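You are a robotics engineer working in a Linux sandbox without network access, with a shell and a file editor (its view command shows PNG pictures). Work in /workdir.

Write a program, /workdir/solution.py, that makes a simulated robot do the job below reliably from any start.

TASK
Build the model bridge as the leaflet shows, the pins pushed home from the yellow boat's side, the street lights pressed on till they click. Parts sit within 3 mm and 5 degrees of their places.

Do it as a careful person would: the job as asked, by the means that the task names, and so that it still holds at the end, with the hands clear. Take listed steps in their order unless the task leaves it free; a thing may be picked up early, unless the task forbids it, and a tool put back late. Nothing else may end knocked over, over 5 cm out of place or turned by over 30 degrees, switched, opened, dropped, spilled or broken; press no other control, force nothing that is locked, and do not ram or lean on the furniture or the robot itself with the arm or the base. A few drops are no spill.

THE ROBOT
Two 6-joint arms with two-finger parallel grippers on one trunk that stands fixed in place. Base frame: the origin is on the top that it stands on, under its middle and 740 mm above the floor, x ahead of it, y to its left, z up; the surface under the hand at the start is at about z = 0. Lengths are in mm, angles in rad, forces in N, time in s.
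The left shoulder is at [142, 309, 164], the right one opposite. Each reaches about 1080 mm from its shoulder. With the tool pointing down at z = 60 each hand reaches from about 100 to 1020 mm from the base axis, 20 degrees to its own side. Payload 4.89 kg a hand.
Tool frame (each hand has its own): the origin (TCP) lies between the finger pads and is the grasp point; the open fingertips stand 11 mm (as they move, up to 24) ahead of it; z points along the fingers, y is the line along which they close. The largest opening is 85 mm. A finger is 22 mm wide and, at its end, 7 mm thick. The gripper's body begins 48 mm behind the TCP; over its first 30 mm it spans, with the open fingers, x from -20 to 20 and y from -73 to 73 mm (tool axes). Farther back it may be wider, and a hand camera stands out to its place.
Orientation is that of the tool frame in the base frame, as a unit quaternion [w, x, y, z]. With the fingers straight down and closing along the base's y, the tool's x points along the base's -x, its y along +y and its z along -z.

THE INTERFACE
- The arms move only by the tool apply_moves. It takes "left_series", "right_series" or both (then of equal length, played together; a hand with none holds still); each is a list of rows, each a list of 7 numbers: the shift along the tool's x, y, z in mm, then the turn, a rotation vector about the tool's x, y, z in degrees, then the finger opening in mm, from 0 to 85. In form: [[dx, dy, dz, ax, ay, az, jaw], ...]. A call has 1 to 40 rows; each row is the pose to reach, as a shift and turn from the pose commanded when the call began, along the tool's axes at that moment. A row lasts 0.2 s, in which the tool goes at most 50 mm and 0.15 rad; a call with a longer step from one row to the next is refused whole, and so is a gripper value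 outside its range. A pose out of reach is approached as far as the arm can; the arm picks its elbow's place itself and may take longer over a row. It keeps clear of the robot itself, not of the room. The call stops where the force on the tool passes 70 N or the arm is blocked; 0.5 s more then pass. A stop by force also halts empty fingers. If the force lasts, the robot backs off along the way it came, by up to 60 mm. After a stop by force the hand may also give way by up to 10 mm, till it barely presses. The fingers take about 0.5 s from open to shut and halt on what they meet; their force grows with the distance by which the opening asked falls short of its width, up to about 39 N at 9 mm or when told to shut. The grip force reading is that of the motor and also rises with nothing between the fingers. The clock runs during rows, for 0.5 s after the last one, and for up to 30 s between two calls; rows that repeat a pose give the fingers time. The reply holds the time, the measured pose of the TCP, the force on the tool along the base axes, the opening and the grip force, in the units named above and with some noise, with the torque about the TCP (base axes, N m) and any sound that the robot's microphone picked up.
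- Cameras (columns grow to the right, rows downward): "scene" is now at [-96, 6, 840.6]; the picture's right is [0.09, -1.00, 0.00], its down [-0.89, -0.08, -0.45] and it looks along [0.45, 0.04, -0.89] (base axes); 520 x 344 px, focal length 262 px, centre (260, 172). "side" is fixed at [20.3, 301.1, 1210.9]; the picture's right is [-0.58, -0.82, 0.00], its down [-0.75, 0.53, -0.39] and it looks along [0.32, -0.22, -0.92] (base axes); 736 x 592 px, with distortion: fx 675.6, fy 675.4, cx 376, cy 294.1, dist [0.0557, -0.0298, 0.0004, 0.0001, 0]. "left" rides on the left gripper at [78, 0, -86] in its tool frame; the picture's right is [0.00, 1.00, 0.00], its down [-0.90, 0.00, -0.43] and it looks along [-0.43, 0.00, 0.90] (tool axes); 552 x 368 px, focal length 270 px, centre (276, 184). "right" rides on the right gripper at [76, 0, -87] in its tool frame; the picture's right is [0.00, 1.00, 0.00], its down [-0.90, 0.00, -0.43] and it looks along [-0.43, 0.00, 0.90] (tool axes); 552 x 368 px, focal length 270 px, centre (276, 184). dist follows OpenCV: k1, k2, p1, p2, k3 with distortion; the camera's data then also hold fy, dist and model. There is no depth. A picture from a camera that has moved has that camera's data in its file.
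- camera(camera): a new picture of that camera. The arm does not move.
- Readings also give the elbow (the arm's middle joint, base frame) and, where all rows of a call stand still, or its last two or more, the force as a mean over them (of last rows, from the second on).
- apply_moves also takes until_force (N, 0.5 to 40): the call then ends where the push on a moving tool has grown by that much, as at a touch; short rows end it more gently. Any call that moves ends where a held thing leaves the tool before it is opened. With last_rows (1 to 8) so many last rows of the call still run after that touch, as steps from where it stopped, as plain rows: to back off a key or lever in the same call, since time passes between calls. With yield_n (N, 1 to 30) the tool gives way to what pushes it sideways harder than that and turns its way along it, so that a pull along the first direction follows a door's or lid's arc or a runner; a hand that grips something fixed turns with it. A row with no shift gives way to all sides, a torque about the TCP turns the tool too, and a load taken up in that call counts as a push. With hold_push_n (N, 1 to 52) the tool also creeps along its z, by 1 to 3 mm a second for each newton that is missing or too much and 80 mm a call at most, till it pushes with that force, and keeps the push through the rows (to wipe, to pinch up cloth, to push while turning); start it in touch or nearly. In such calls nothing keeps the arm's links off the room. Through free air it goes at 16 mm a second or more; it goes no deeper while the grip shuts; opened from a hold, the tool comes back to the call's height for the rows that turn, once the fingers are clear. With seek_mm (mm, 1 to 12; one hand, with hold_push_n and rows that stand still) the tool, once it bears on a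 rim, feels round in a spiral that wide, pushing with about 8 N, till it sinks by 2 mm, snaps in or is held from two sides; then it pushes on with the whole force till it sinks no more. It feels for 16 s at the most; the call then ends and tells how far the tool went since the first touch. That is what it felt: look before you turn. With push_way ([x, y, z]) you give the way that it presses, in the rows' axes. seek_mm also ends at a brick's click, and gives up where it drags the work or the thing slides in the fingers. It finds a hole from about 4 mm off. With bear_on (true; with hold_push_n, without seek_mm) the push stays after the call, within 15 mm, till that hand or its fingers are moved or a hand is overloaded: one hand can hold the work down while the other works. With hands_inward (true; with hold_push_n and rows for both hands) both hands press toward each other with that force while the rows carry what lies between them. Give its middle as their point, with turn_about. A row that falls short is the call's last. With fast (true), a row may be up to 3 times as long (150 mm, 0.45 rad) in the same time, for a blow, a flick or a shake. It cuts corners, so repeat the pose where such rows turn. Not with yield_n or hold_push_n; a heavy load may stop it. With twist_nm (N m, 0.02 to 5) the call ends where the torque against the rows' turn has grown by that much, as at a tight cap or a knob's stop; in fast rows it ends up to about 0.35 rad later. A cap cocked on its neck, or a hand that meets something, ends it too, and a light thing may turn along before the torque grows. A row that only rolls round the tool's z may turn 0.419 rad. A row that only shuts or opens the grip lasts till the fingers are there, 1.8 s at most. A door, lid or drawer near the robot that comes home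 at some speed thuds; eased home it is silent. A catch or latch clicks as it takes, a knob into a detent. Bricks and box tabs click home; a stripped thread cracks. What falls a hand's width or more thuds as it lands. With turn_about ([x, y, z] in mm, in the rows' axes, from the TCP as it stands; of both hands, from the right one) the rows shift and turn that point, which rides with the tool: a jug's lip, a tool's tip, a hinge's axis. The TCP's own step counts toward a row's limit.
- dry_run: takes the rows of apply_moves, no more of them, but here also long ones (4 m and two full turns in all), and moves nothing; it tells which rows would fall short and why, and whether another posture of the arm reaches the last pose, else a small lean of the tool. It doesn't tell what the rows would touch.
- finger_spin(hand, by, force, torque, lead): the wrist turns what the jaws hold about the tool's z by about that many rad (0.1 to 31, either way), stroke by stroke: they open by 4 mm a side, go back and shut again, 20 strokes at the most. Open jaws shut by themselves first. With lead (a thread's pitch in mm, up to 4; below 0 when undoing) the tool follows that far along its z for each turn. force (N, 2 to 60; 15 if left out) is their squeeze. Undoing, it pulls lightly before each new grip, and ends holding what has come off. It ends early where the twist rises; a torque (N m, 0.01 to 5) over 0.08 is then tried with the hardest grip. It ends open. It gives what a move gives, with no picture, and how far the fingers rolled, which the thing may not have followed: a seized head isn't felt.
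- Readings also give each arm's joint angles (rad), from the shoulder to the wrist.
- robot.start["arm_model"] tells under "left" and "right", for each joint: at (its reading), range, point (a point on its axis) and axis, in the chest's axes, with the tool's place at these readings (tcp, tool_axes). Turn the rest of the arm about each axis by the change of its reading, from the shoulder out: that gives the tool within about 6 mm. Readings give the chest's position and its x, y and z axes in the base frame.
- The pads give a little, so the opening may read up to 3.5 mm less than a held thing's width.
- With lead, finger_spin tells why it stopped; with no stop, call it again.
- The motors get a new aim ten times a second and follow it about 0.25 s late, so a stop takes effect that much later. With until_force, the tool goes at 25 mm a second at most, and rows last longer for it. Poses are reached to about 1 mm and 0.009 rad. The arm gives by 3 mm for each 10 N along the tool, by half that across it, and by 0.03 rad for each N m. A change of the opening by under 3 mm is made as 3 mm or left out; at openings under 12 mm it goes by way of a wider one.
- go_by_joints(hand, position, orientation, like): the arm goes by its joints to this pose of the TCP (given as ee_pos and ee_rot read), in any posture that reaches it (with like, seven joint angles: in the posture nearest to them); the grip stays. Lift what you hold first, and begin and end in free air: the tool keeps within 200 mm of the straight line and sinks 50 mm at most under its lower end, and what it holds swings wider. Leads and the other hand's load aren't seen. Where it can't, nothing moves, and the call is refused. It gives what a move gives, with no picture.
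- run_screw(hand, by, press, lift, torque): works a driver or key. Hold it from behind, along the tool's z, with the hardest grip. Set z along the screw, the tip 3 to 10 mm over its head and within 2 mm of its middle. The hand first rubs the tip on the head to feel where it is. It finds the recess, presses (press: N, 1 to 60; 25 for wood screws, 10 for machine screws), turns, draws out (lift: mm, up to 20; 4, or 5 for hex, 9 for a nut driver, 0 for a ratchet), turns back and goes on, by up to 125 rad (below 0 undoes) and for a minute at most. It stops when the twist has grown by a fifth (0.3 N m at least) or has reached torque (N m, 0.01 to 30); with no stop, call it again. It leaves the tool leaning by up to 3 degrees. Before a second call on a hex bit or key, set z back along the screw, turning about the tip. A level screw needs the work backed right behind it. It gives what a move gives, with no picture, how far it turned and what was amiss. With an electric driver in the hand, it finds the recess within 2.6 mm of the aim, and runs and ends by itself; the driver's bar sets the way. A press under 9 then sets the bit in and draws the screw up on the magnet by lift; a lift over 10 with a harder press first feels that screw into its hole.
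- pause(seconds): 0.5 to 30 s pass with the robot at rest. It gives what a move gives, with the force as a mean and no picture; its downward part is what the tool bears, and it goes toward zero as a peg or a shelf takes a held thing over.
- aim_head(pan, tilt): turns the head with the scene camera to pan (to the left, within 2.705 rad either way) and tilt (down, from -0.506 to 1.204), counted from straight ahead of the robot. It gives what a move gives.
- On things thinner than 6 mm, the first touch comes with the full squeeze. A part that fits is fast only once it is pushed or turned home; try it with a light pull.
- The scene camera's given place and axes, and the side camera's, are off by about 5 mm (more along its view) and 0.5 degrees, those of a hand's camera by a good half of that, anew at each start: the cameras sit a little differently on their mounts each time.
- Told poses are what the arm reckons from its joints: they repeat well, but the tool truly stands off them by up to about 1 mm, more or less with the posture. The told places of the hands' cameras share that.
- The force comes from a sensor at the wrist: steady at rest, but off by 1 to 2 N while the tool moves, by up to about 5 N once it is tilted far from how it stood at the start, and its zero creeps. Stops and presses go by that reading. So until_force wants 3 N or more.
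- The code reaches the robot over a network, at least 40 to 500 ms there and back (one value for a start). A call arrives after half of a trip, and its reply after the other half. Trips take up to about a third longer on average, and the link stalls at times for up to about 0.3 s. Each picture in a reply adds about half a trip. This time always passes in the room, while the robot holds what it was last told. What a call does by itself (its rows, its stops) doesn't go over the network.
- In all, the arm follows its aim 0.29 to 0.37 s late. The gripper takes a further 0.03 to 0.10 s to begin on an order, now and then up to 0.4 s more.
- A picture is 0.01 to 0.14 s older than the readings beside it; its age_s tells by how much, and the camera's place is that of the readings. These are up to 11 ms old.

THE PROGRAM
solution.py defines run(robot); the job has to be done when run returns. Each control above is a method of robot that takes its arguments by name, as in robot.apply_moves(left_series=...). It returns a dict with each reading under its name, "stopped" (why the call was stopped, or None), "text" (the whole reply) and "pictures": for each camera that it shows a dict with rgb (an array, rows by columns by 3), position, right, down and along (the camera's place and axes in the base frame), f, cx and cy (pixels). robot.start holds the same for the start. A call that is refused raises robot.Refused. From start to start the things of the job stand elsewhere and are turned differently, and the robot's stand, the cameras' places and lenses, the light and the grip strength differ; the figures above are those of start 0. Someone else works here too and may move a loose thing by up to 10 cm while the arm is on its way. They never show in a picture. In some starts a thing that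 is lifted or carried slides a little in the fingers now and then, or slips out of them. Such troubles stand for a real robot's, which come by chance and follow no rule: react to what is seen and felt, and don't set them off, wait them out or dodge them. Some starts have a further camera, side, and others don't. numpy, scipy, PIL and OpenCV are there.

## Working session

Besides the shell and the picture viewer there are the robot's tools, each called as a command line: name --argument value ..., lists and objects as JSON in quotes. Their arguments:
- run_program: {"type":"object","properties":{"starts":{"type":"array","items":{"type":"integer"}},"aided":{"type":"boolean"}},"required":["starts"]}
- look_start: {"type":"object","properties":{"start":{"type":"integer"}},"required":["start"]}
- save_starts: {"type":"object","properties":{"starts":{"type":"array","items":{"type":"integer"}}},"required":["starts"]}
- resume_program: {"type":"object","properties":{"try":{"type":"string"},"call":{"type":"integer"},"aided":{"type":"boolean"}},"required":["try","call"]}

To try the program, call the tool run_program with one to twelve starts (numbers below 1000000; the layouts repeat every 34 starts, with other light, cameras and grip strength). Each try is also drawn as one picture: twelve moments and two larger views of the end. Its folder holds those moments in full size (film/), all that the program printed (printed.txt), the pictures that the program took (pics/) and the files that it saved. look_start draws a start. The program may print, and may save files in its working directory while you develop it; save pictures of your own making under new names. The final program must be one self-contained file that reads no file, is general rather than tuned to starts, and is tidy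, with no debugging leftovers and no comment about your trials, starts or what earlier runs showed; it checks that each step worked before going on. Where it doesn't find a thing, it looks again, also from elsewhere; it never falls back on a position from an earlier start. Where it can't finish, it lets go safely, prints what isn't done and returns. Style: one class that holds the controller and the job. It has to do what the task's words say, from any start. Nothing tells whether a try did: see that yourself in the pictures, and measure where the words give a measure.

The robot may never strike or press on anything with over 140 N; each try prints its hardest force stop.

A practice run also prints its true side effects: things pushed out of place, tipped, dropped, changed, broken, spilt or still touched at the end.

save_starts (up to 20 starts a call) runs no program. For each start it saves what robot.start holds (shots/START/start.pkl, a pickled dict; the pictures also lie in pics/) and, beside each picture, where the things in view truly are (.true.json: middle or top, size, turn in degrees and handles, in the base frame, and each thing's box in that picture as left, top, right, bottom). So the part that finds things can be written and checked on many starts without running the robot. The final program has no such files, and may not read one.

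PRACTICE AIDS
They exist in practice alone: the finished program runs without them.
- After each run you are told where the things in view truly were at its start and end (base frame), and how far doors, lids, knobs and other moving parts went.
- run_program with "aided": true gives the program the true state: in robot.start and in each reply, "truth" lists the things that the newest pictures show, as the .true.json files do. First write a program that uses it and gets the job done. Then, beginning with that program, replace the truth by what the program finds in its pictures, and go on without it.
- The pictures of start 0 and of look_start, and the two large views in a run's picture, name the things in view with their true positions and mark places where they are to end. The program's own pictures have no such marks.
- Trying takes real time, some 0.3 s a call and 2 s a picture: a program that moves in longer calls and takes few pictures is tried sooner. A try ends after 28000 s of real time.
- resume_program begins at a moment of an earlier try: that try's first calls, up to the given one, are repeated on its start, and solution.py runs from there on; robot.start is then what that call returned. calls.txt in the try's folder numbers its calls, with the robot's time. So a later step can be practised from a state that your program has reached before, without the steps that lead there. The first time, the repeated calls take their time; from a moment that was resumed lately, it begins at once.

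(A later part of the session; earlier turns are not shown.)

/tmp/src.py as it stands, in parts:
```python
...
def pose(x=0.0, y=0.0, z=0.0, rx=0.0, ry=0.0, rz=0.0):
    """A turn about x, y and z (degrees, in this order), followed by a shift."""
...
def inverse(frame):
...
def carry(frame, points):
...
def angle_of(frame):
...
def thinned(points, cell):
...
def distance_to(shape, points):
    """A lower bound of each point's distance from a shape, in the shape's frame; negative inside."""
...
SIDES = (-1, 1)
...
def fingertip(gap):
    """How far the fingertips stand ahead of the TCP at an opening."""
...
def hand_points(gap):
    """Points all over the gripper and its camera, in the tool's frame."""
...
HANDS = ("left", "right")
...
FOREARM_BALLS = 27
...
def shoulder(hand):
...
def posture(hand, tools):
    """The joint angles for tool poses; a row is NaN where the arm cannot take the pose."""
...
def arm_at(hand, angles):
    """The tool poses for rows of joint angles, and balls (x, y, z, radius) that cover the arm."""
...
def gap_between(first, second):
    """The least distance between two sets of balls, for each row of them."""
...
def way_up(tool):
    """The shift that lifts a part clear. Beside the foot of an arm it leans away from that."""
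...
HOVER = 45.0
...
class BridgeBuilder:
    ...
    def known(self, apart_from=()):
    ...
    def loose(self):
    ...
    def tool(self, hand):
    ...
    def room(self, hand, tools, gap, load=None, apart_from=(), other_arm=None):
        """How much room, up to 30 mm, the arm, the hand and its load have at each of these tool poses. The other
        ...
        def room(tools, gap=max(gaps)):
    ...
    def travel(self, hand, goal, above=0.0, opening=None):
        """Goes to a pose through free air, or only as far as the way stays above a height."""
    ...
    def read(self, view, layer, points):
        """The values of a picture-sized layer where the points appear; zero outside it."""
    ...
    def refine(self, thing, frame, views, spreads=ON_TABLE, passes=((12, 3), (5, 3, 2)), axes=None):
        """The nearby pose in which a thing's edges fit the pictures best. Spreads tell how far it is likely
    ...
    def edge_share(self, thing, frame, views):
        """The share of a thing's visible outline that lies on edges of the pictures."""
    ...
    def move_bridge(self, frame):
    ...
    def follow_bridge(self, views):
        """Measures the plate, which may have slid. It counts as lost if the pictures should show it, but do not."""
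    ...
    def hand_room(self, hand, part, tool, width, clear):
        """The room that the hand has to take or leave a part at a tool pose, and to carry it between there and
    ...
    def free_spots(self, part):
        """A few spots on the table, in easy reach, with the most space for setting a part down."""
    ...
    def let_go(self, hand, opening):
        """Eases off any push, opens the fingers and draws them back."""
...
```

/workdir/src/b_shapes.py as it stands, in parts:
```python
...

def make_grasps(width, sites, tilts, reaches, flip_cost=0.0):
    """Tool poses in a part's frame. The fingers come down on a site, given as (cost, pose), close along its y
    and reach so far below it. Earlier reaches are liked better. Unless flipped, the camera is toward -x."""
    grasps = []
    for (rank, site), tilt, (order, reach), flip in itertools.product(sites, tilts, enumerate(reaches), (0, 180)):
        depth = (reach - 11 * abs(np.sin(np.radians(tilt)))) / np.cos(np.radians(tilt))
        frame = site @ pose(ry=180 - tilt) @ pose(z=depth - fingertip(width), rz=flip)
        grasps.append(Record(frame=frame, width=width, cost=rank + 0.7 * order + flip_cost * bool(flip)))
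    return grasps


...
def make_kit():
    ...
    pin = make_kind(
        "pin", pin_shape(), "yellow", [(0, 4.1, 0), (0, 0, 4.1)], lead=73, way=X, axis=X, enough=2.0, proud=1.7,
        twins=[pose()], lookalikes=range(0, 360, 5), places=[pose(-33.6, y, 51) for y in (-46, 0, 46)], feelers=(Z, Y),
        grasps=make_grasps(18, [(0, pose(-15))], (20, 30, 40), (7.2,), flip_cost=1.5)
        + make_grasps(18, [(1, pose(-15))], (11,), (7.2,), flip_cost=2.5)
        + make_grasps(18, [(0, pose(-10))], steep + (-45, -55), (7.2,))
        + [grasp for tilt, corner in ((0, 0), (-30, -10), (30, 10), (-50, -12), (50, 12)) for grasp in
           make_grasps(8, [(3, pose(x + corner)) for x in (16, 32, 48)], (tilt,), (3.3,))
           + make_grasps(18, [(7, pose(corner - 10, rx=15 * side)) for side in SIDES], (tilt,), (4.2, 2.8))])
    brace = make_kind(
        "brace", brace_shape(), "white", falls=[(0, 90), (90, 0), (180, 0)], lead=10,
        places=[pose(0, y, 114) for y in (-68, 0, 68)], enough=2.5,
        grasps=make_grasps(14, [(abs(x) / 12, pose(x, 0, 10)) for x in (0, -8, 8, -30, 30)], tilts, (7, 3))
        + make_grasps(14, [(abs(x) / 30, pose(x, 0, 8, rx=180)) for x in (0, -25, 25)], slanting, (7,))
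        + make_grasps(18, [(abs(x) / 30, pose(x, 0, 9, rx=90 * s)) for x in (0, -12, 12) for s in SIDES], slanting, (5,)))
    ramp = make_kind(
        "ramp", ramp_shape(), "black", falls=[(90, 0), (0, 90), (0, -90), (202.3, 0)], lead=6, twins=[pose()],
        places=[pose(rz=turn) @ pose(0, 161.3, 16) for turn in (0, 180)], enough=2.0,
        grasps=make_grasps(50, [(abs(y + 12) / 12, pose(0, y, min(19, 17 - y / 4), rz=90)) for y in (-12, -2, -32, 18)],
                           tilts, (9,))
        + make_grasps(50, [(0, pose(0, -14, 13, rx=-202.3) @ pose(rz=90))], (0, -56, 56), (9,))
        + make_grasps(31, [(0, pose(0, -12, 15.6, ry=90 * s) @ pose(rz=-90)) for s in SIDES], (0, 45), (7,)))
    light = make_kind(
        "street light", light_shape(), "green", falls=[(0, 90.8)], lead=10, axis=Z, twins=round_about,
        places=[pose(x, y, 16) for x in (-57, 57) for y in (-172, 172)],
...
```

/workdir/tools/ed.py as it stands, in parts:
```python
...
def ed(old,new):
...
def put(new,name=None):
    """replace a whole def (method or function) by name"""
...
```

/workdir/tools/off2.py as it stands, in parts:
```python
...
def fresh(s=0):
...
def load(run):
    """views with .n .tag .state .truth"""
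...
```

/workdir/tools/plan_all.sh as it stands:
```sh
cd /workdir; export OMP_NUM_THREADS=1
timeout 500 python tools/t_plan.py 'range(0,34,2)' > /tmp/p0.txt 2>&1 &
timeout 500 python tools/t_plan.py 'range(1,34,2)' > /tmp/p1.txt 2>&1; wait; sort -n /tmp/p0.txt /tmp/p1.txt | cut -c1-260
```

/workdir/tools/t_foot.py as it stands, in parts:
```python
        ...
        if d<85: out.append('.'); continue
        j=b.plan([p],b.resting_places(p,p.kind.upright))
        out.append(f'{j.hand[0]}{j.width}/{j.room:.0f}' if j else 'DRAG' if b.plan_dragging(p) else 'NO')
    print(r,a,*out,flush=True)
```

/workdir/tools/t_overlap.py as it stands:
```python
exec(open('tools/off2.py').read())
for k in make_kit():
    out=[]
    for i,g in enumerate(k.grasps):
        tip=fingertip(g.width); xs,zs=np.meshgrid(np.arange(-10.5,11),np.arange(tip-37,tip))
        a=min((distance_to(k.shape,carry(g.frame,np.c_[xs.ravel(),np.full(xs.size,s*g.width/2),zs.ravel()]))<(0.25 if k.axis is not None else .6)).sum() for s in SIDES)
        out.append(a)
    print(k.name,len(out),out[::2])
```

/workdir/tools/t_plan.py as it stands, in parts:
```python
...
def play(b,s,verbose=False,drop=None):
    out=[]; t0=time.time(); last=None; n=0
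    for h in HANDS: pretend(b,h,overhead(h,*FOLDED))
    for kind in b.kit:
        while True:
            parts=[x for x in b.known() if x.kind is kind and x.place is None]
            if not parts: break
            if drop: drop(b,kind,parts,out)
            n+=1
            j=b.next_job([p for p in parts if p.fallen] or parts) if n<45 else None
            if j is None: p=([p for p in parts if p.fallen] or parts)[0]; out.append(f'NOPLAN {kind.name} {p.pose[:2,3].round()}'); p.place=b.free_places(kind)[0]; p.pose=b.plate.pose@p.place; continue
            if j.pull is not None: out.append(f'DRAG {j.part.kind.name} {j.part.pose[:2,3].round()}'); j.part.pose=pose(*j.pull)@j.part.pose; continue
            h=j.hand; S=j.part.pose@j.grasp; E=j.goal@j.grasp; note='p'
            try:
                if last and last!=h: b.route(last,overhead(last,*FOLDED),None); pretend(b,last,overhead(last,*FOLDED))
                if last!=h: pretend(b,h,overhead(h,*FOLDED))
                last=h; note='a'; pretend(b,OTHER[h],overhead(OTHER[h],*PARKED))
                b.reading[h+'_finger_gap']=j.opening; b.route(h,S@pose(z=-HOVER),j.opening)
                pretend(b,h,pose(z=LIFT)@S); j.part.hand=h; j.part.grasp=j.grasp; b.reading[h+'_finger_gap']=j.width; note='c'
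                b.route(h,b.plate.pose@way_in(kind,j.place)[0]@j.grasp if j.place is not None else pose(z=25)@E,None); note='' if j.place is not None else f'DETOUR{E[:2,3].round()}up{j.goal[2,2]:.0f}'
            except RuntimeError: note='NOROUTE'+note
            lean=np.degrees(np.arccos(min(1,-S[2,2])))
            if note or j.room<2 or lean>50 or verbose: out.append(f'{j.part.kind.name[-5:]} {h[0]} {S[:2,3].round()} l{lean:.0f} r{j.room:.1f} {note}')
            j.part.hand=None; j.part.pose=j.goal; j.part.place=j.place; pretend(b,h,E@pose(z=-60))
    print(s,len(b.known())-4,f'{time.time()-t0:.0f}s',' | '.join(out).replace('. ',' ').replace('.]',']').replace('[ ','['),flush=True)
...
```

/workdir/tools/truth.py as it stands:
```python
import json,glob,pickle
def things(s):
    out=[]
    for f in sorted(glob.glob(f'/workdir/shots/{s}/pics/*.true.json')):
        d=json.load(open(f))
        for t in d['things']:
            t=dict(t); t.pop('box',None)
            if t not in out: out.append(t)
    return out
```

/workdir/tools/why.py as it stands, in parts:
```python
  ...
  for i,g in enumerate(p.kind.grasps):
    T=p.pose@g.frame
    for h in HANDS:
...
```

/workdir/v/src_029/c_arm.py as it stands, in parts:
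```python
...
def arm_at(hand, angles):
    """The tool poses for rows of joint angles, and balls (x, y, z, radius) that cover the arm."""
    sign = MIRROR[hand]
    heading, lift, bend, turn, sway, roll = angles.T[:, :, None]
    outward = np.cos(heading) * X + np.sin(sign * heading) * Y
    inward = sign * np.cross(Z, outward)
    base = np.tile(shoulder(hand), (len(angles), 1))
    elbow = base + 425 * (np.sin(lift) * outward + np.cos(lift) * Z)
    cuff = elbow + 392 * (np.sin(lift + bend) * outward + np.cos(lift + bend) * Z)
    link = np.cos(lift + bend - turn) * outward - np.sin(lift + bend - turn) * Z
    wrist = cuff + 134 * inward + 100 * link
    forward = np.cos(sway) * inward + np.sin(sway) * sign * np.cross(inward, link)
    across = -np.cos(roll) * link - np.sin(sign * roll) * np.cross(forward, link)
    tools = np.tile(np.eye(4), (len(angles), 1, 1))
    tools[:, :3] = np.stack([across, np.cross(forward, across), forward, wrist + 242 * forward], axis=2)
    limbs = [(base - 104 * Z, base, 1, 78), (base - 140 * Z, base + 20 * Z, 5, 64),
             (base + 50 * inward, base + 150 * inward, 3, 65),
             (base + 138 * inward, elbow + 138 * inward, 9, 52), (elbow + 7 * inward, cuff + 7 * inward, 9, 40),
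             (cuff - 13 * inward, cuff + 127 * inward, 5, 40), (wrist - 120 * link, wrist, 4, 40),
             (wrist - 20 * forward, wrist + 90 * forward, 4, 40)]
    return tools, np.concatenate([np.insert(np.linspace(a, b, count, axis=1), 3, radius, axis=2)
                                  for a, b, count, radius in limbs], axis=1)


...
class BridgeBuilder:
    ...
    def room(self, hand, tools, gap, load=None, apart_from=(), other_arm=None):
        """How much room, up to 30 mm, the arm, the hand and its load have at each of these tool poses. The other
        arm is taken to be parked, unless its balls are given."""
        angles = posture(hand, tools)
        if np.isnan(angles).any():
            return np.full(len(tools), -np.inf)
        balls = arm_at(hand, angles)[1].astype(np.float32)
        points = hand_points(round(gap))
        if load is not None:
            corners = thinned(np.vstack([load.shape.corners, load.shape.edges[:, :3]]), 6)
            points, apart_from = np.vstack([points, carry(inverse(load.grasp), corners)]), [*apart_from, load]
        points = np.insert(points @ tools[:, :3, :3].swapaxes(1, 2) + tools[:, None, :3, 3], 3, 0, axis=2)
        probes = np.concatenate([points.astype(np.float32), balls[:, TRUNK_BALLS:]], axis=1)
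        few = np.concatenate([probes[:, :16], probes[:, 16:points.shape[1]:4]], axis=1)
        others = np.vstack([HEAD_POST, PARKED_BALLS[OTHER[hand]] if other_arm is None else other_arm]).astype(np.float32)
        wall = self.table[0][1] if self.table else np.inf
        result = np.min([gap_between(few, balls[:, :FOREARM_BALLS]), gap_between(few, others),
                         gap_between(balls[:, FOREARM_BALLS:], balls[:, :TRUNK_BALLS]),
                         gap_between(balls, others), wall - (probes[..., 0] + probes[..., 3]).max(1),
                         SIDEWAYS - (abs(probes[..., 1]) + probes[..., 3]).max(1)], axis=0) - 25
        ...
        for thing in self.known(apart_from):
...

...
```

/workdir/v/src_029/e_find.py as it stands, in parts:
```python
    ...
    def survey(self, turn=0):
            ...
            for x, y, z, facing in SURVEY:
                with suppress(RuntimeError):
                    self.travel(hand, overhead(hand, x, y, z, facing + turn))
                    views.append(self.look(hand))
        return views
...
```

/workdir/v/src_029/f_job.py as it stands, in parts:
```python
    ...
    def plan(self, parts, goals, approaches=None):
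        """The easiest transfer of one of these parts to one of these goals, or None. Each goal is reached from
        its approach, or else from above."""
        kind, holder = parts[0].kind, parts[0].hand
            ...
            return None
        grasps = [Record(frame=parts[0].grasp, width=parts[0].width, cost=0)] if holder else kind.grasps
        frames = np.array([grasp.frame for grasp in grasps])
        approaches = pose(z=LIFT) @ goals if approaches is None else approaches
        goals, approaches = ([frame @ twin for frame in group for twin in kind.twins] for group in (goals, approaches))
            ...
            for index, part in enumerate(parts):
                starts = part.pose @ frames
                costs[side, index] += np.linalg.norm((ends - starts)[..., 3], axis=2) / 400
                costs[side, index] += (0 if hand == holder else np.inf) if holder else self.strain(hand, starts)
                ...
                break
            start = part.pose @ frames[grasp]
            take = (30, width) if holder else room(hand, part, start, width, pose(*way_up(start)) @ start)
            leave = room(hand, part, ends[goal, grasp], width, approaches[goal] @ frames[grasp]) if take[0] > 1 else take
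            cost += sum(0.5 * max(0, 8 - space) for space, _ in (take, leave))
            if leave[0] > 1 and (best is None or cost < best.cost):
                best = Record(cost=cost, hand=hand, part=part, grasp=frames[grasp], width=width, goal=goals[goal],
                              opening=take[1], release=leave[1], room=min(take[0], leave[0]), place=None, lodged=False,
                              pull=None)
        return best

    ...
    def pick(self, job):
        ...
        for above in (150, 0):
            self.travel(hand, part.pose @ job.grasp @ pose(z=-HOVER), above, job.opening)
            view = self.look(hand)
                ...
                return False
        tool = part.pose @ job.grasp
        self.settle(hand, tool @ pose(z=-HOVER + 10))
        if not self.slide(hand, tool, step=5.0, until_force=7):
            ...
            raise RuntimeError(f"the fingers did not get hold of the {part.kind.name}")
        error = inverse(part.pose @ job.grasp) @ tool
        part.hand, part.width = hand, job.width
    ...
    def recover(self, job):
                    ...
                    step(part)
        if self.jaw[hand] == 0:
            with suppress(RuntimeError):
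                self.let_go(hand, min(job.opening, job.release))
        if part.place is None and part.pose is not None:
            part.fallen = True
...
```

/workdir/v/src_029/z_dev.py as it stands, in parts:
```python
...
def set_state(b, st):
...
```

```bash
cd /workdir && export OMP_NUM_THREADS=1; python - <<'E'
import sys; sys.path.insert(0,'tools')
from ed import *
ed('''        grasps.append(Record(frame=frame, width=width, cost=rank + 0.7 * order + flip_cost * bool(flip)))
    return grasps
''','''        grasps.append(make_grasp(frame, width, rank + 0.7 * order + flip_cost * bool(flip)))
    return grasps


def askew(grasps):
    return [make_grasp(grasp.frame, grasp.width, grasp.cost + abs(skew) / 6, skew)
            for grasp in grasps for skew in (-20, 20, -32, 32)]
''')
ed('''def make_grasps(width''','''def make_grasp(frame, width, cost, skew=0):
    """With a skew, the fingers enter at that angle to a thin part, and turn it into line as they shut."""
    corner = min(carry(frame, np.array([(11 * side, 0, fingertip(width)) for side in SIDES])), key=lambda point: point[2])
    return Record(frame=frame, width=width, cost=cost, skew=skew, entry=pose(*corner, rz=skew) @ pose(*-corner) @ frame)


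def make_grasps(width''')
ed('''(tilt,), (4.2, 2.8))])
''','''(tilt,), (4.2, 2.8))]
        + askew(grasp for s in SIDES for grasp in make_grasps(18, [(0, pose(8 * s - 10))], (50 * s,), (7.2,))
                + make_grasps(8, [(1, pose(12 * s + x)) for x in (20, 48)], (50 * s,), (3.3,))))
''')
ed('''for s in SIDES], slanting, (5,)))
''','''for s in SIDES], slanting, (5,))
        + askew(make_grasps(14, [(1, pose(x, 0, 10)) for x in (-12, 12)], (-45, 45), (7,))))
''')
ed('''        grasps = [Record(frame=parts[0].grasp, width=parts[0].width, cost=0)] if holder else kind.grasps
        frames = np.array([grasp.frame for grasp in grasps])
''','''        grasps = [make_grasp(parts[0].grasp, parts[0].width, 0)] if holder else kind.grasps
        frames, entries = np.array([(grasp.frame, grasp.entry) for grasp in grasps]).swapaxes(0, 1)
''')
ed("starts = part.pose @ frames\n","starts = part.pose @ entries\n")
ed('''            start = part.pose @ frames[grasp]
            take = (30, width) if holder else room(hand, part, start, width, pose(*way_up(start)) @ start)
''','''            start, skew = part.pose @ entries[grasp], abs(grasps[grasp].skew)
            if skew and not self.clear_poses(part, [start @ inverse(frames[grasp])]):
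                continue
            take = (30, width) if holder else room(hand, part, start, width + skew / 4, pose(*way_up(start)) @ start)
''')
ed('''                best = Record(cost=cost, hand=hand, part=part, grasp=frames[grasp], width=width, goal=goals[goal],
                              opening=take[1], release=leave[1], room=min(take[0], leave[0]), place=None, lodged=False,
                              pull=None)
''','''                best = Record(cost=cost, hand=hand, part=part, grasp=frames[grasp], entry=entries[grasp], width=width,
                              goal=goals[goal], opening=take[1], release=leave[1], room=min(take[0], leave[0]),
                              place=None, lodged=False, pull=None)
''')
put('''
    def clear_poses(self, part, frames):
        """Those of these poses in which a part lies clear of all other things and of the feet of the arms."""
        outline = thinned(np.vstack([part.shape.corners, part.shape.edges[:, :3], part.shape.skin[:, :3]]), 8)
        return [frame for frame in frames
                if all(np.linalg.norm((carry(frame, outline) - shoulder(hand))[:, :2], axis=1).min() > 85 for hand in HANDS)
                and all(distance_to(thing.shape, carry(inverse(thing.pose) @ frame, outline)).min() > 10
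                        for thing in self.known([part]))]

    def resting_places(self, part, rest):
        turns = range(0, 360 // len(part.kind.twins) if rest[2, 2] > 0.9 else 360, 45)
        return self.clear_poses(part, [spot @ pose(rz=turn) @ rest for spot in self.free_spots(part) for turn in turns])
''','resting_places')
ed("self.travel(hand, part.pose @ job.grasp @ pose(z=-HOVER), above","self.travel(hand, part.pose @ job.entry @ pose(z=-HOVER), above")
ed("        tool = part.pose @ job.grasp\n","        tool = part.pose @ job.entry\n")
ed("error = inverse(part.pose @ job.grasp) @ tool","error = inverse(part.pose @ job.entry) @ tool")
E
sed -i 's/S=j.part.pose@j.grasp/S=j.part.pose@j.entry/' tools/t_plan.py; sed -i 's/T=p.pose@g.frame/T=p.pose@g.entry/' tools/why.py
sed -i 's|{j.width}/{j.room:.0f}|{j.width}/{j.room:.0f}/{np.degrees(angle_of(inverse(j.grasp)@j.entry)):.0f}|' tools/t_foot.py
(time timeout 550 python tools/t_foot.py brace '(105,120,135)') > /tmp/a.txt 2>&1 & time timeout 550 python tools/t_foot.py pin '(110,125)'; wait; cat /tmp/a.txt; python tools/t_overlap.py | sed 's/np.int64//g; s/[()]//g' | grep pin; python tools/why.py 030_start117 246
```

```text
110 -40 . . NO . . . NO .
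110 0 . . NO . . . NO .
110 40 . . NO . . . NO .
110 80 . . NO . . . NO .
125 -40 . r8/9/0 r18/5/0 r18/6/0 . r18/10/0 l18/2/0 r8/7/0
125 0 . r8/5/0 r8/4/20 r18/5/0 . l18/7/0 r18/6/20 l8/2/0
125 40 . r8/8/0 r8/4/20 l18/11/0 . l18/11/0 r18/6/20 l8/8/0
125 80 . r8/8/0 l18/6/20 l18/11/0 . l18/11/0 r18/6/20 l8/9/0
105 -40 . . NO . . . NO .
105 0 . . NO . . . NO .
105 40 . . NO . . . NO .
105 80 . . NO . . . NO .
120 -40 . r14/10/0 NO r14/10/0 . r14/10/0 NO r14/10/0
120 0 . l14/8/0 NO r14/4/0 . l14/8/0 NO r14/4/0
120 40 . l14/10/0 NO l14/10/0 . l14/10/0 NO l14/10/0
120 80 . l14/10/0 l14/3/0 l14/10/0 . l14/10/0 l14/3/0 l14/10/0
135 -40 r14/10/0 r14/10/0 r14/2/0 r14/10/0 r14/10/0 r14/10/0 r14/2/0 r14/10/0
135 0 r14/7/0 l14/10/0 r14/8/20 l14/9/0 r14/7/0 l14/10/0 r14/8/20 l14/9/0
135 40 l14/10/0 l14/10/0 r14/8/20 l14/10/0 l14/10/0 l14/10/0 r14/8/20 l14/10/0
135 80 l14/10/0 l14/10/0 l14/6/0 l14/10/0 l14/10/0 l14/10/0 l14/6/0 l14/10/0

real	1m0.462s
user	1m0.016s
sys	0m0.155s
pin 140 [58, 34, 20, 70, 80, 86, 86, 55, 55, 36, 25, 44, 44, 44, 60, 60, 60, 60, 18, 17, 17, 28, 16, 28, 16, 17, 17, 17, 28, 16, 28, 16, 15, 15, 15, 25, 15, 25, 15, 15, 15, 15, 25, 15, 25, 15, 58, 58, 58, 58, 15, 15, 15, 15, 15, 15, 15, 15, 58, 58, 58, 58, 15, 15, 15, 15, 15, 15, 15, 15]
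[array([ 2.7, -0.5,  0. ,  1.8,  1.3,  1.6, -0. ]), array([ 1. ,  0.1,  0. ,  2.2,  2.4,  1.9, -2.1])]
pin [ 172.1 -362.2    8.9][  2.44   3.6  -68.16]
[(5.1, 8.2, 'r', 126, 2.6), (3.1, 4.5, 'r', 122, 2.4), (3.1, 4.5, 'r', 118, 2.7), (2.8, 5.6, 'r', 116, 2.6), (2.3, 4.9, 'r', 87, 2.5), (0.4, 4.4, 'r', 86, 2.6), (-1.0, 3.4, 'r', 111, 3.2), (-1.9, 2.4, 'r', 85, 2.5), (-1.9, 2.4, 'r', 84, 2.6), (-inf, -0.4, 'r', 120, 2.4), (-inf, -1.3, 'l', 58, 1.9), (-inf, -2.1, 'r', 130, 2.4), (-inf, -2.2, 'l', 56, 1.9), (-inf, -7.0, 'l', 30, 1.2)]
real	0m44.211s
user	0m43.531s
sys	0m0.147s
```

```bash
cd /workdir && export OMP_NUM_THREADS=1; cat > /tmp/k.py <<'E'
import sys
exec(open('tools/t_plan.py').read())
b,V=load('runs/030_start117'); set_state(b,b.L['marks'][246]); b.reading=[r for n,_,_,r in b.L['log'] if n==246][0]
p=[x for x in b.loose() if x.kind.name=='pin'][0]
for i,g in enumerate(p.kind.grasps):
    T=p.pose@g.entry; a=posture('right',T[None])
    if not g.skew or np.isnan(a).any(): continue
    gap=round(g.width+abs(g.skew)/4+9); B=arm_at('right',a)[1][0]; P=carry(T,hand_points(gap))
    d=np.linalg.norm(P[:,None,:3]-B[None,:FOREARM_BALLS,:3],axis=2)-B[:FOREARM_BALLS,3]; k,j=np.unravel_index(d.argmin(),d.shape)
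    print(i,g.width,g.skew,T[:3,3].round(),'self',round(d.min()-25,1),hand_points(gap)[k].round(),j,'z',P[:,2].min().round(1),'room',b.room('right',T[None],gap,apart_from=[p]).round(1),np.round(b.hand_room('right',p,T,gap-9,pose(*way_up(T))@T),1),len(b.clear_poses(p,[T@inverse(g.frame)])))
E
python /tmp/k.py
```

```text
93 18 20 [ 177. -363.   26.] self -57.0 [104.  17. -80.] 8 z 2.4 room [-49.9] [-inf  23.] 1
95 18 32 [ 178. -361.   26.] self -35.8 [104.  17. -80.] 8 z 2.2 room [-35.8] [-inf  26.] 1
101 8 20 [ 188. -392.   27.] self -31.7 [104.  17. -80.] 8 z 3.8 room [-30.9] [-inf  13.] 1
103 8 32 [ 190. -390.   27.] self -14.4 [104.   3. -80.] 7 z 3.6 room [-14.8] [-inf  16.] 1
108 8 -20 [ 191. -421.   25.] self -78.2 [104.  17. -80.] 8 z 1.8 room [-69.4] [-inf  13.] 1
109 8 20 [ 199. -418.   25.] self -7.5 [104.  17. -80.] 8 z 1.8 room [-6.1] [-inf  13.] 1
111 8 32 [ 200. -416.   25.] self 5.5 [104.  17. -80.] 7 z 1.6 room [3.1] [-inf  16.] 0
116 18 -20 [ 168. -342.   27.] self 3.0 [-11. -47. -24.] 0 z 2.5 room [3.] [ 3. 32.] 1
118 18 -32 [ 171. -342.   27.] self 5.2 [-11. -24.  23.] 0 z 2.4 room [5.2] [ 5.1 35. ] 1
120 18 -20 [ 168. -342.   27.] self -1.5 [ 104.   -3. -120.] 26 z 2.5 room [-0.4] [ 1.2 39. ] 1
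122 18 -32 [ 171. -342.   27.] self 4.8 [ 104.  -17. -120.] 26 z 2.4 room [5.2] [ 4.8 35. ] 1
126 8 -32 [ 182. -370.   29.] self 2.6 [-11. -43. -23.] 0 z 3.8 room [3.2] [ 3.2 25. ] 1
130 8 -32 [ 182. -370.   29.] self -2.1 [ 104.   -3. -120.] 26 z 3.8 room [-0.4] [-inf  16.] 1
```

```bash
cd /workdir && export OMP_NUM_THREADS=1; cat > /tmp/k.py <<'E'
__name__='x'
exec(open('/workdir/tools/t_keep3.py').read())
from scipy.optimize import least_squares
E=[d for d in D if d.a[2]<158.3]
def near(d):
    own=hand_points(d.gap); own=own[own[:,0]<60]; P=carry(d.T,own); x=np.linalg.norm(P[:,None]-d.B[None,:FOREARM_BALLS,:3],axis=2)-d.B[:FOREARM_BALLS,3]
    return x[:,:6].min(),x[:,6:].min(),own[x[:,:6].min(1).argmin()]
F=[d for d in E if near(d)[1]>45 and gap_between(np.c_[carry(d.T,hand_points(d.gap)),np.zeros(len(hand_points(d.gap)))],d.B[6:FOREARM_BALLS])>20]
print(len(E),len(F)); 
for lo,hi in((10,30),(-10,10),(-35,-10),(-100,-35)):
    x=[near(d)[0] for d in F if lo<near(d)[2][2]<=hi]; print(lo,hi,len(x),x and np.percentile(x,[0,10,50,90,100]).round(1))
def res(p):
    out=[]
    for d in F:
        S=np.array([(0,s*(d.gap/2*k+a),z,r) for s in SIDES for a,z,r,k in ((*p[0:3],1),(*p[3:6],1),(*p[6:9],0))]); W=carry(d.T,S[:,:3])-shoulder('right')*(1,1,0)
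        out.append((np.hypot(np.hypot(W[:,0],W[:,1]),W[:,2]-np.clip(W[:,2],p[9],p[10]))-S[:,3]).min())
    return np.array(out)
for z0 in (0,50):
  r=least_squares(res,[5,5,110,20,-23,110,55,-70,110,z0,70],loss='soft_l1'); print(r.x.round(1),np.percentile(r.fun,[0,5,25,50,75,95,100]).round(1))
E
python /tmp/k.py
```

```text
396 137
10 30 112 [ 9.4 14.5 22.  26.7 28.4]
-10 10 0 []
-35 -10 23 [20.  22.4 26.1 27.2 28.1]
-100 -35 2 [23.4 23.7 25.1 26.4 26.7]
[  8.1  13.1 104.3  -1.7 -57.6 150.2  55.  -70.  110.    0.   68.2] [-10.8  -7.4  -3.4   0.    2.6   4.8   8. ]
[ 11.7  22.2 114.1  18.7 -34.1 122.9  55.  -70.  110.   82.1  82.1] [-9.6 -6.1 -2.6 -0.   2.   4.3  6.6]
```

```bash
cd /workdir && export OMP_NUM_THREADS=1; python - <<'E'
import sys; sys.path.insert(0,'tools')
from ed import *
ed("probes[:, 16:points.shape[1]:4]], axis=1)","probes[:, 16:points.shape[1]:4 if len(tools) > 5 else 1]], axis=1)")
E
python tools/why.py 030_start117 246; python mk.py dev resume=runs/030_start117:246 stop=2
```

```text
[array([ 2.7, -0.5,  0. ,  1.8,  1.3,  1.6, -0. ]), array([ 1. ,  0.1,  0. ,  2.2,  2.4,  1.9, -2.1])]
pin [ 172.1 -362.2    8.9][  2.44   3.6  -68.16]
[(4.0, 8.1, 'r', 126, 2.6), (3.1, 4.5, 'r', 122, 2.4), (3.1, 4.5, 'r', 118, 2.7), (1.4, 5.6, 'r', 116, 2.6), (0.4, 4.0, 'r', 86, 2.6), (-1.0, 3.4, 'r', 111, 3.2), (-1.9, 2.4, 'r', 84, 2.6), (-inf, -1.3, 'l', 58, 1.9), (-inf, -1.5, 'r', 120, 2.4), (-inf, -2.1, 'r', 130, 2.4), (-inf, -2.2, 'l', 56, 1.9), (-inf, -3.1, 'r', 87, 2.5), (-inf, -3.1, 'r', 85, 2.5), (-inf, -7.5, 'r', 109, 3.2)]
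1895 lines
```

resume_program --try "030_start117" --call 246 --aided true

```text
start 117: the program ran to its end; ended at 669 s after 34 calls; force stops 0; side effects: none; picture: runs/033_start117/film.png
truly, at the start (base frame, mm): grey pier middle [111.0, 173.0, 24.0], turned -34.0 degrees; grey pier middle [371.0, 509.0, 24.0], turned 97.0 degrees; black road deck middle [472.0, 42.0, 9.0], turned -92.0 degrees; red truss middle [510.0, 344.0, 52.0], turned -96.0 degrees; red truss middle [463.0, 349.0, 52.0], turned -96.0 degrees; yellow-headed pin middle [530.0, -356.0, 7.0], turned 76.0 degrees; yellow-headed pin middle [183.0, -386.0, 7.0], turned -156.0 degrees; yellow-headed pin middle [581.0, -466.0, 7.0], turned 176.0 degrees; white cross brace middle [653.0, -290.0, 9.0], turned -38.0 degrees; white cross brace middle [162.0, -57.0, 9.0], turned -6.0 degrees; white cross brace middle [411.0, -299.0, 9.0], turned -53.0 degrees; black ramp middle [451.0, -146.0, 22.0], turned -90.0 degrees; black ramp middle [539.0, -141.0, 22.0], turned -87.0 degrees; green street light middle [354.0, 357.0, 44.0], turned 61.0 degrees; green street light middle [278.0, 399.0, 44.0], turned 114.0 degrees; green street light middle [290.0, -420.0, 44.0], turned 125.0 degrees
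truly, at the end (base frame, mm): grey pier middle [315.0, 110.0, 40.0], turned 90.0 degrees; grey pier middle [316.0, -80.0, 40.0], turned 90.0 degrees; black road deck middle [316.0, 15.0, 51.0], turned -90.0 degrees; red truss middle [287.0, 15.0, 80.0], turned 90.0 degrees; red truss middle [346.0, 15.0, 80.0], turned 90.0 degrees; yellow-headed pin middle [309.0, 15.0, 51.0], turned -90.0 degrees; yellow-headed pin middle [639.0, -440.0, 7.0], turned -42.0 degrees; yellow-headed pin middle [310.0, -31.0, 51.0], turned -90.0 degrees; white cross brace middle [653.0, -290.0, 9.0], turned -38.0 degrees; white cross brace middle [162.0, -57.0, 9.0], turned -6.0 degrees; white cross brace middle [411.0, -299.0, 9.0], turned -53.0 degrees; black ramp middle [451.0, -146.0, 22.0], turned -90.0 degrees; black ramp middle [539.0, -141.0, 22.0], turned -87.0 degrees; green street light middle [354.0, 357.0, 44.0], turned 61.0 degrees; green street light middle [278.0, 399.0, 44.0], turned 114.0 degrees; green street light middle [290.0, -420.0, 44.0], turned 125.0 degrees
```

```bash
cd /workdir && source tools/show.sh; cut -c1-220 runs/033_start117/printed.txt | grep -v '^ *\(File\|[~^]\|try\|self\)' | head -30; python tools/raw.py 033_start117 5 20 pin | sed 's/pin\[3[01][^p]*//g' | cut -c1-260 | head -30
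```

```text
[0 t0 c17] JOB pin right from [ 172.1 -362.2    8.9][  0.    4.1 -68.2] to table[ 617.1 -462.9    8.9][ 0.   4.1 45. ] grasp [-22.1   0.   16.8][180.  50. 180.] room 3.0
   ! 8 ["right hand out of reach, approached as far as the arm can: row 7 (row 7: the arm would meet the robot's body; short by 4.0 mm and 0.0 rad)"]
Setback: the right arm did not get where it was sent.
[8 t595 c17]   FIND AGAIN [('pin', array([ 174.5, -360.3,    8.9]))]
   ! 9 ["right hand out of reach, approached as far as the arm can: row 3 (row 3: the arm would meet the robot's body; short by 27.0 mm and 0.0 rad)"]
   ! 10 ["right hand out of reach, approached as far as the arm can: row 3 (row 3: the arm would meet the robot's body; short by 28.0 mm and 0.0 rad)"]
[15 t611 c22]   search pin 0.53 [ 173.  -362.6    8.9][  0.    4.1 -64.9]
[16 t617 c36] JOB pin right from [ 173.  -362.6    8.9][  0.    4.1 -64.9] to table[ 617.1 -462.9    8.9][ 0.   4.1 45. ] grasp [-22.1   0.   16.8][180.  50. 180.] room 4.0
[26 t648 c36]   picked True moved [-0.1 -0.1 -0. ][ 0.   0.  -0.2] true-est [-1.   0.5 -0. ] yaw -0.9 tilt 4 gap 18.0
[30 t661 c37]   grip [-0. -0.  0.][-0. -0. -0.] true-est [2.3 5.2 0.1] yaw 2.8 tilt 6 fits 0.17
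[32 t665 c37]   feel short 0.2 F [ 1.2 -1.8  3.8]
Traceback (most recent call last):
KeyboardInterrupt
[34 t669 c37] END
                                                                                                                                                                                                                            
5 6 [67.9  1.  66.3] {} [167.1, -311.0, 58.4] [-1.4, 3.4, 0.5] 31.6 
6 pin[ 183. -386.    7.]y-156.0t4 
7 2 [ 1.7 -3.4  8.3] {} [164.4, -315.8, 51.7] [-1.6, 3.5, 0.9] 31.6 
8 8 [ 0.  -0.4 35.2] {'until_force': 7} [167.1, -334.9, 32.7] [-1.6, 3.8, 0.5] 31.6 
9 16 [ -54.6   21.  -239.3] {} [167.1, -334.7, 37.8] [-1.7, 3.7, 0.0] 31.6 
10 16 [ -54.   -58.6 -229.2] {} [166.9, -334.7, 40.7] [-1.7, 3.3, -0.2] 31.6 
11 19 [ -74.1   93.7 -210.4] {} [245.3, -218.7, 238.0] [-1.2, 2.0, -0.5] 31.6 
12 3 [0. 0. 0.] {} [245.3, -218.7, 238.0] [-1.2, 2.1, -0.5] 85.3 
13 pin[ 183. -386.    7.]y-156.0t4 
14 23 [-138.3 -153.7   65.7] {} [37.0, -274.9, 234.9] [-1.0, 1.3, 1.4] 85.3 
15 pin[ 183. -386.    7.]y-156.0t4 
16 1 [0 0 0] {'seconds': 0.5} [37.0, -274.9, 234.9] [-0.9, 1.1, 1.2] 85.3 
17 3 [0. 0. 0.] {} [37.0, -274.9, 234.9] [-0.8, 1.3, 1.5] 85.3 
18 15 [-93.2  38.5 126.1] {} [174.8, -310.0, 161.3] [-1.5, 4.2, -0.1] 34.8 
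19 pin[ 183. -386.    7.]y-156.0t4 
20 6 [74.7  7.8 70.9] {} [179.0, -310.2, 57.9] [-1.8, 4.0, 0.2] 34.8 
```

```bash
cd /workdir && export OMP_NUM_THREADS=1; python tools/pics.py 033_start117:21+ 033_start117:30+; cat src/e_find.py | sed -n '/def measure_grip/,/^    def [a-z_]*(self[^)]*):$/p' | head -60; python tools/raw.py 033_start117 20 34 pin | sed 's/pin\[3[01][^p]*//g' | cut -c1-200
```

```text
    def measure_grip(self, part, view):
        """Measures how a part sits in the fingers. It may have slid down, turned in them, or been pushed; the
        less likely that is, the better the picture has to bear it out."""
        pads = view.tool @ pose(z=fingertip(view.gap) - 8)
        pads = pads @ pose(ry=np.degrees(np.arctan2(pads[2, 0], pads[2, 2])))
        expected = inverse(pads) @ view.tool @ inverse(part.grasp)
        score, best = 0.25, pads @ expected
        trials = [(pose(z=-down), 0.6, 0.15 + down / 12, 0.006, down / 160) for down in (0, 4, 8)]
        trials.append((pose(), 0.6, 0.15, 0.08, 0.08))
        trials += [(pose(ry=turn), 5, 5, 0.08, 0.13) for turn in (0, -12, 12, -25, 25, -40, 40, -60, 60, -85, 85)]
        for start, sideways, down, turning, doubt in trials:
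            if start[0, 2] and score > 0.5:
                break
            frame = self.refine(part, pads @ start @ expected, [view], (sideways, 0.15, down, 0.003, turning, 0.003),
                                [(24, 5), (8, 3, 2)] if turning > 0.01 else [(7, 3), (3, 2)], pads)
            score, best = max((score, best), (self.fits(part, frame, [view]) - doubt, frame), key=lambda found: found[0])
        part.grasp = inverse(best) @ view.tool

    def move_bridge(self, frame):
20 6 [74.7  7.8 70.9] {} [179.0, -310.2, 57.9] [-1.8, 4.0, 0.2] 34.8 
21 pin[ 183. -386.    7.]y-156.0t4 
22 3 [-0.6 -3.  10.5] {} [174.9, -317.2, 51.2] [-1.5, 4.2, 0.5] 34.8 
23 2 [-0.3 -0.5  0.3] {} [173.8, -317.4, 51.3] [-1.5, 4.3, -0.4] 34.8 
24 2 [-0.   0.6  0.1] {} [175.3, -318.2, 51.5] [-1.4, 4.2, 0.0] 34.8 
25 7 [ 0.6 -0.7 34.8] {'until_force': 7} [170.0, -342.6, 26.9] [-1.6, 4.9, 0.0] 34.8 
26 3 [0. 0. 0.] {} [169.9, -342.6, 26.8] [-1.6, 4.6, 0.0] 18.0 
27 4 [-18.7  15.9 -39.7] {} [189.4, -328.9, 66.8] [-1.0, 3.9, -1.1] 18.0 
28 24 [-20.  255.4 -95.5] {} [453.4, -304.6, 136.4] [0.2, -0.7, -0.1] 18.0 
29 19 [-184.9 -157.3    7.8] {} [603.1, -476.2, 53.2] [1.0, -2.1, 1.9] 18.0 
30 pin[ 639. -438.   34.]y-42.0t6 
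31 3 [12.7 -0.5 10.2] {} [602.2, -477.4, 37.2] [0.8, -1.9, 2.9] 18.0 
32 4 [ 8.2 -0.3  8. ] {'until_force': 4} [602.5, -477.8, 27.2] [1.2, -1.8, 3.8] 18.0 stopped in row 4 (right hand): the force on the tool changed by as much as 
33 3 [0. 0. 0.] {} [602.5, -477.8, 27.2] [1.0, -1.9, 3.1] 33.6 
34 6 [  0.5  -0.1 -60. ] {} [571.9, -508.8, 68.7] [1.1, -1.5, 2.0] 33.6 
```

View /tmp/o.png

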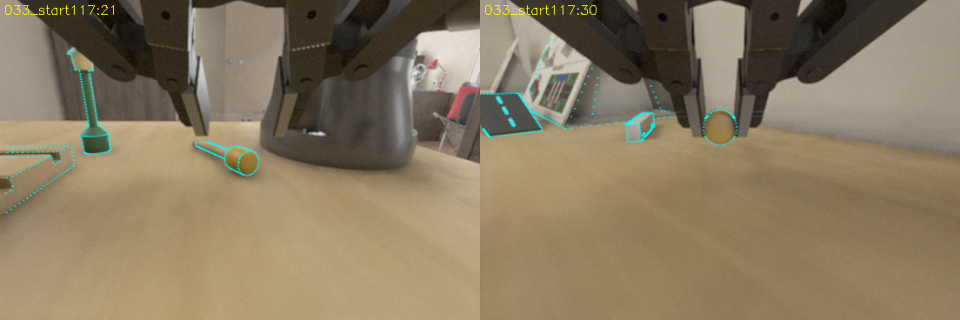

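```bash
cd /workdir && export OMP_NUM_THREADS=1; cat > /tmp/k.py <<'E'
__name__='x'
exec(open('/workdir/tools/t_keep3.py').read())
E=[d for d in D if d.a[2]<158.3]
def full(d): return np.c_[carry(d.T,hand_points(d.gap)),np.zeros(len(hand_points(d.gap)))]
F=[d for d in E if gap_between(full(d)[hand_points(d.gap)[:,0]<60],d.B[6:FOREARM_BALLS])>35]
for run,ns in (('031_start117',(7,27)),('033_start117',(8,9,10))):
    for n,_,_,r in pickle.load(open(f'runs/{run}/log.pkl','rb'))['log']:
        if n in ns: b=fresh(); b.reading=r; F.append(Record(T=b.tool('right'),gap=round(b.gap('right'))))
print(len(F))
for z in (50,60,70,80,90,100):
    g=np.array([gap_between(full(d)[hand_points(d.gap)[:,0]<60],np.array([[60,-420,z,0.]])) for d in F])-25; print(z,np.percentile(g,[0,10,50,90,100]).round(1),g[-5:].round(1))
E
python /tmp/k.py
```

```text
296
50 [ 58.7  66.8  76.6 106.  137.3] [80.6 80.6 79.8 78.9 78.3]
60 [ 62.4  70.   78.6 105.5 135.7] [79.2 79.2 80.  80.2 80.2]
70 [ 67.1  73.2  80.1 104.7 134.7] [78.8 78.8 80.7 80.4 80.1]
80 [ 71.9  76.8  82.7 104.7 133.9] [79.1 79.  82.2 81.5 81. ]
90 [ 73.1  79.2  86.3 104.4 134. ] [80.  79.9 84.7 83.5 82.7]
100 [ 74.6  81.   90.7 105.4 134.5] [81.1 80.8 87.9 86.4 85.3]
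```

```bash
cd /workdir && export OMP_NUM_THREADS=1; python - <<'E'
import sys; sys.path.insert(0,'tools')
from ed import *
ed("(base - 104 * Z, base, 1, 78)","(base - 94 * Z, base, 1, 81)")
ed('''        grasps = [make_grasp(parts[0].grasp, parts[0].width, 0)] if holder else kind.grasps
''','''        grasps = [grasp for grasp in kind.grasps if approaches is None or not grasp.skew]
        grasps = [make_grasp(parts[0].grasp, parts[0].width, 0)] if holder else grasps
''')
ed('''Each goal is reached from
        its approach, or else from above."""''','''Places in the bridge are
        reached from their approaches, those on the table from above."""''')
ed('''        if self.jaw[hand] == 0:
            with suppress(RuntimeError):
                self.let_go(hand, min(job.opening, job.release))
''','''        with suppress(RuntimeError):
            self.let_go(hand, self.jaw[hand] or min(job.opening, job.release))
''')
E
python tools/why.py 030_start117 246; bash tools/plan_all.sh
```

```text
[array([ 2.7, -0.5,  0. ,  1.8,  1.3,  1.6, -0. ]), array([ 1. ,  0.1,  0. ,  2.2,  2.4,  1.9, -2.1])]
pin [ 172.1 -362.2    8.9][  2.44   3.6  -68.16]
[(1.2, 6.0, 'r', 126, 2.6), (0.6, 4.5, 'r', 122, 2.4), (0.6, 4.5, 'r', 118, 2.7), (-1.0, 3.4, 'r', 111, 3.2), (-2.7, 0.4, 'r', 86, 2.6), (-inf, 5.2, 'r', 116, 2.6), (-inf, -0.7, 'r', 84, 2.6), (-inf, -1.5, 'r', 120, 2.4), (-inf, -2.1, 'r', 130, 2.4), (-inf, -3.1, 'r', 87, 2.5), (-inf, -3.1, 'r', 85, 2.5), (-inf, -6.1, 'l', 58, 1.9), (-inf, -7.0, 'l', 56, 1.9), (-inf, -7.5, 'r', 109, 3.2)]
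0 16 12s 
1 16 38s pin r [346 -401] l4 r13.6 DETOUR[591 -257]up1 | brace r [448 -157] l15 r1.7 
2 16 23s pin r [222 -483] l26 r12.0 DETOUR[595 -519]up1
3 16 13s 
4 16 12s 
5 16 20s pin r [281 -532] l4 r13.6 DETOUR[311 -536]up1
6 16 12s 
7 16 24s pin l [189 -324] l26 r2.6 DETOUR[435 -374]up1
8 16 23s ramp r [618 -154] l45 r7.1 DETOUR[588 -195]up1
9 16 13s 
10 16 12s 
11 16 14s 
12 16 14s 
13 16 23s pin r [188 -515] l34 r11.5 DETOUR[257 -610]up1
14 16 14s 
15 16 26s pin r [170 -342] l47 r5.1 DETOUR[522 -395]up1
16 16 13s 
17 16 77s pin r [222 -569] l26 r10.3 DETOUR[610 -538]up1 | pin r [241 -368] l33 r2.9 DETOUR[604 -454]up1
18 16 25s pin r [109 -105] l4 r13.6 DETOUR[123 -151]up1
19 16 12s 
20 16 24s pin l [248 -388] l4 r7.9 DETOUR[459 -62]up1
21 16 14s 
22 16 25s pin r [ 61 -270] l34 r5.8 DETOUR[445 -297]up1
23 16 12s 
24 16 14s 
25 16 27s pin r [238 -378] l19 r4.0 DETOUR[350 -375]up1
26 16 12s 
27 16 15s 
28 16 24s pin l [178 -260] l4 r7.9 DETOUR[459 117]up1
29 16 14s 
30 16 12s 
31 16 13s 
32 16 15s 
33 16 16s 
```

```bash
cd /workdir && source tools/show.sh; for s in 111 112 114; do grep -n "sits" runs/030_start$s/printed.txt | grep ramp | sed -E 's/ t[0-9]+ c[0-9]+//; s/  +/ /g' | cut -c1-140; echo; done; cat tools/t_sits.py
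```

```text
128:[459] sits True ramp [-0.2 -0.1 -0. ][ 0. -0.1 -0. ] 0.83 true-est [-0.4 1. -0. ] yaw -0.0 tilt 0
138:[496] sits True ramp [ 0.3 -0.1 0.1][ 0.1 0. -0. ] 0.77 true-est [-0.6 -0.1 -0. ] yaw -0.0 tilt 0
195:[689] sits False ramp [ 0.4 1.4 -0.7][ 1. -0.8 0.7] 0.76 true-est [-0.8 0.3 -0. ] yaw -0.1 tilt 0
196:[696] sits True ramp [ 0.5 1.2 -0.1][ 1.2 -0.4 0.2] 0.79 true-est [-0.7 0.6 -0. ] yaw -0.1 tilt 0
197:[696] sits True ramp [0.4 1.1 0.6][ 0.6 0.7 -0.5] 0.83 true-est [-1.5 0.2 -0. ] yaw -0.1 tilt 0

112:[379] sits True ramp [ 0.3 -0.2 -0.2][ 0.1 -0. 0.1] 0.79 true-est [ 0.9 -0.1 0. ] yaw -0.0 tilt 0
122:[408] sits True ramp [0.1 1.2 0.2][ 0. 0. -0.2] 0.77 true-est [ 0.6 -0.2 0. ] yaw -0.0 tilt 0
169:[537] sits True ramp [0.3 1.2 0.1][ 0.8 -0.6 0.1] 0.76 true-est [0.3 0.4 0. ] yaw 0.0 tilt 0
170:[537] sits False ramp [0.7 0.6 0.5][ 0.2 -0. -0. ] 0.71 true-est [0.3 1. 0. ] yaw 0.0 tilt 0
171:[548] sits True ramp [0.1 1.3 0.9][ 0.7 0.2 -0. ] 0.74 true-est [0.5 0.6 0. ] yaw -0.1 tilt 0

113:[395] sits True ramp [0.2 0.7 0.1][ 1. -0. 0.3] 0.77 true-est [-0. -0.5 0. ] yaw 0.0 tilt 0
123:[426] sits True ramp [-0. 1.1 -0.1][-0. -0. -0.2] 0.7 true-est [-0.4 0.3 0. ] yaw 0.0 tilt 0
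170:[566] sits True ramp [ 0.7 0.8 -0.2][ 0.6 1. -0.2] 0.66 true-est [-0.8 -0.2 0. ] yaw -0.0 tilt 0
171:[566] sits False ramp [ 0.1 1.3 -1.1][-0.1 -1. 0. ] 0.65 true-est [-0.7 0.2 0. ] yaw -0.0 tilt 0
172:[573] sits False ramp [-0.6 1. 0.7][ 0.2 -1. 0. ] 0.67 true-est [-0.8 0.3 0. ] yaw -0.0 tilt 0

exec(open('/workdir/tools/off2.py').read())
from collections import defaultdict
C=defaultdict(lambda:defaultdict(list))
for run in sys.argv[1:]:
    b,V=load(run); prev=set(); sets=[]
    for v in V:
        now={i for i,t in enumerate(v.state['things']) if t['place'] is not None}
        if v.tag=='transfer' and now-prev: sets.append(('one',[v],now-prev))
        prev=now
    if len(now)==17 and all(v.tag=='look_round' for v in V[-4:]) and V[-5].tag=='transfer': sets.append(('end',V[-4:],{i for i in now if i>8}))
    for tag,W,I in sets:
        set_state(b,W[-1].state); b.move_bridge(b.plate.pose); b.follow_bridge(W)
        for i in I:
            p=b.things[i]; place=p.place
            for d in (0,3,5,8,14):
                p.place=pose(*p.kind.way*d)@place; p.pose=b.plate.pose@p.place; r=b.sits_right(p,W); C[tag,p.kind.name][d].append(r)
            p.place=place; p.pose=b.plate.pose@place
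for k in sorted(C): print(k,len(C[k][0]),[int(sum(x)) for x in C[k].values()])
```

```bash
cd /workdir && export OMP_NUM_THREADS=1; cat > /tmp/k.py <<'E'
exec(open('/workdir/tools/off2.py').read())
for run,n,k in (('030_start111',689,4),('030_start112',537,4),('030_start114',566,4),('030_start114',573,3)):
    b,V=load('runs/'+run); W=[v for v in V if v.n<=n][-k:]
    set_state(b,W[-1].state); b.move_bridge(b.plate.pose); b.follow_bridge(W)
    for part in [p for p in b.parts if p.kind.name=='ramp']:
        out=[]
        for short in (0,3,6,9):
            frame = pose(*b.plate.pose[:3, :3] @ part.kind.way * -short) @ part.pose
            frame = b.refine(part, frame, W, (1,1,1,.02,.02,.01), [(5, 3), (3, 2)]); m=part.shape.middle
            out.append(f'{(carry(inverse(part.pose)@frame,m)-m).round(1)} {np.degrees(angle_of(inverse(part.pose)@frame)):.1f} {b.edge_share(part,frame,W):.2f}')
        print(run[-3:],*out,sep=' | ')
E
python /tmp/k.py | sed -E 's/  +/ /g'
```

```text
111 | [ 0.1 1. -0.7] 1.4 0.76 | [-1.3 -0.2 2.6] 2.2 0.77 | [-2. -0.3 4. ] 1.6 0.78 | [-2.3 -0.5 4.8] 1.1 0.76
111 | [0.4 1.2 0.6] 1.0 0.83 | [0.7 1.1 1.1] 0.8 0.83 | [1.5 1.3 2.6] 0.9 0.80 | [2. 1.3 3.7] 1.5 0.80
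112 | [0.1 0.8 0.1] 1.0 0.76 | [0.1 0.8 0.1] 0.9 0.76 | [0.1 0.8 0.2] 0.9 0.76 | [0.1 0.7 0.3] 1.6 0.75
112 | [0.7 0.5 0.5] 0.2 0.71 | [ 0.9 -0.1 1.4] 0.8 0.72 | [ 1.6 -1.2 2.9] 1.2 0.73 | [ 2.4 -1.7 4.5] 0.3 0.69
114 | [ 1.2 0.5 -0.1] 1.1 0.66 | [ 1.7 -0. 1.2] 0.9 0.67 | [ 2.1 -0.5 2.1] 0.6 0.67 | [ 2.8 -1.7 4.2] 0.4 0.68
114 | [-0.3 1.2 -1.1] 1.0 0.64 | [-0.5 1. -0.5] 0.8 0.64 | [-0.8 0.7 0.4] 0.3 0.64 | [-1.7 0.4 2.8] 2.3 0.67
114 | [0.4 0.1 0. ] 0.3 0.45 | [ 0.4 -1.1 1.4] 0.6 0.47 | [2.7 0.9 6.2] 1.9 0.44 | [-1.1 0.2 9.4] 0.2 0.20
114 | [-1. 0.9 0.7] 1.0 0.67 | [-1.1 1. 1.3] 0.3 0.67 | [-1.5 1.2 2.2] 1.7 0.67 | [-1.6 1.3 2.9] 2.1 0.69
```

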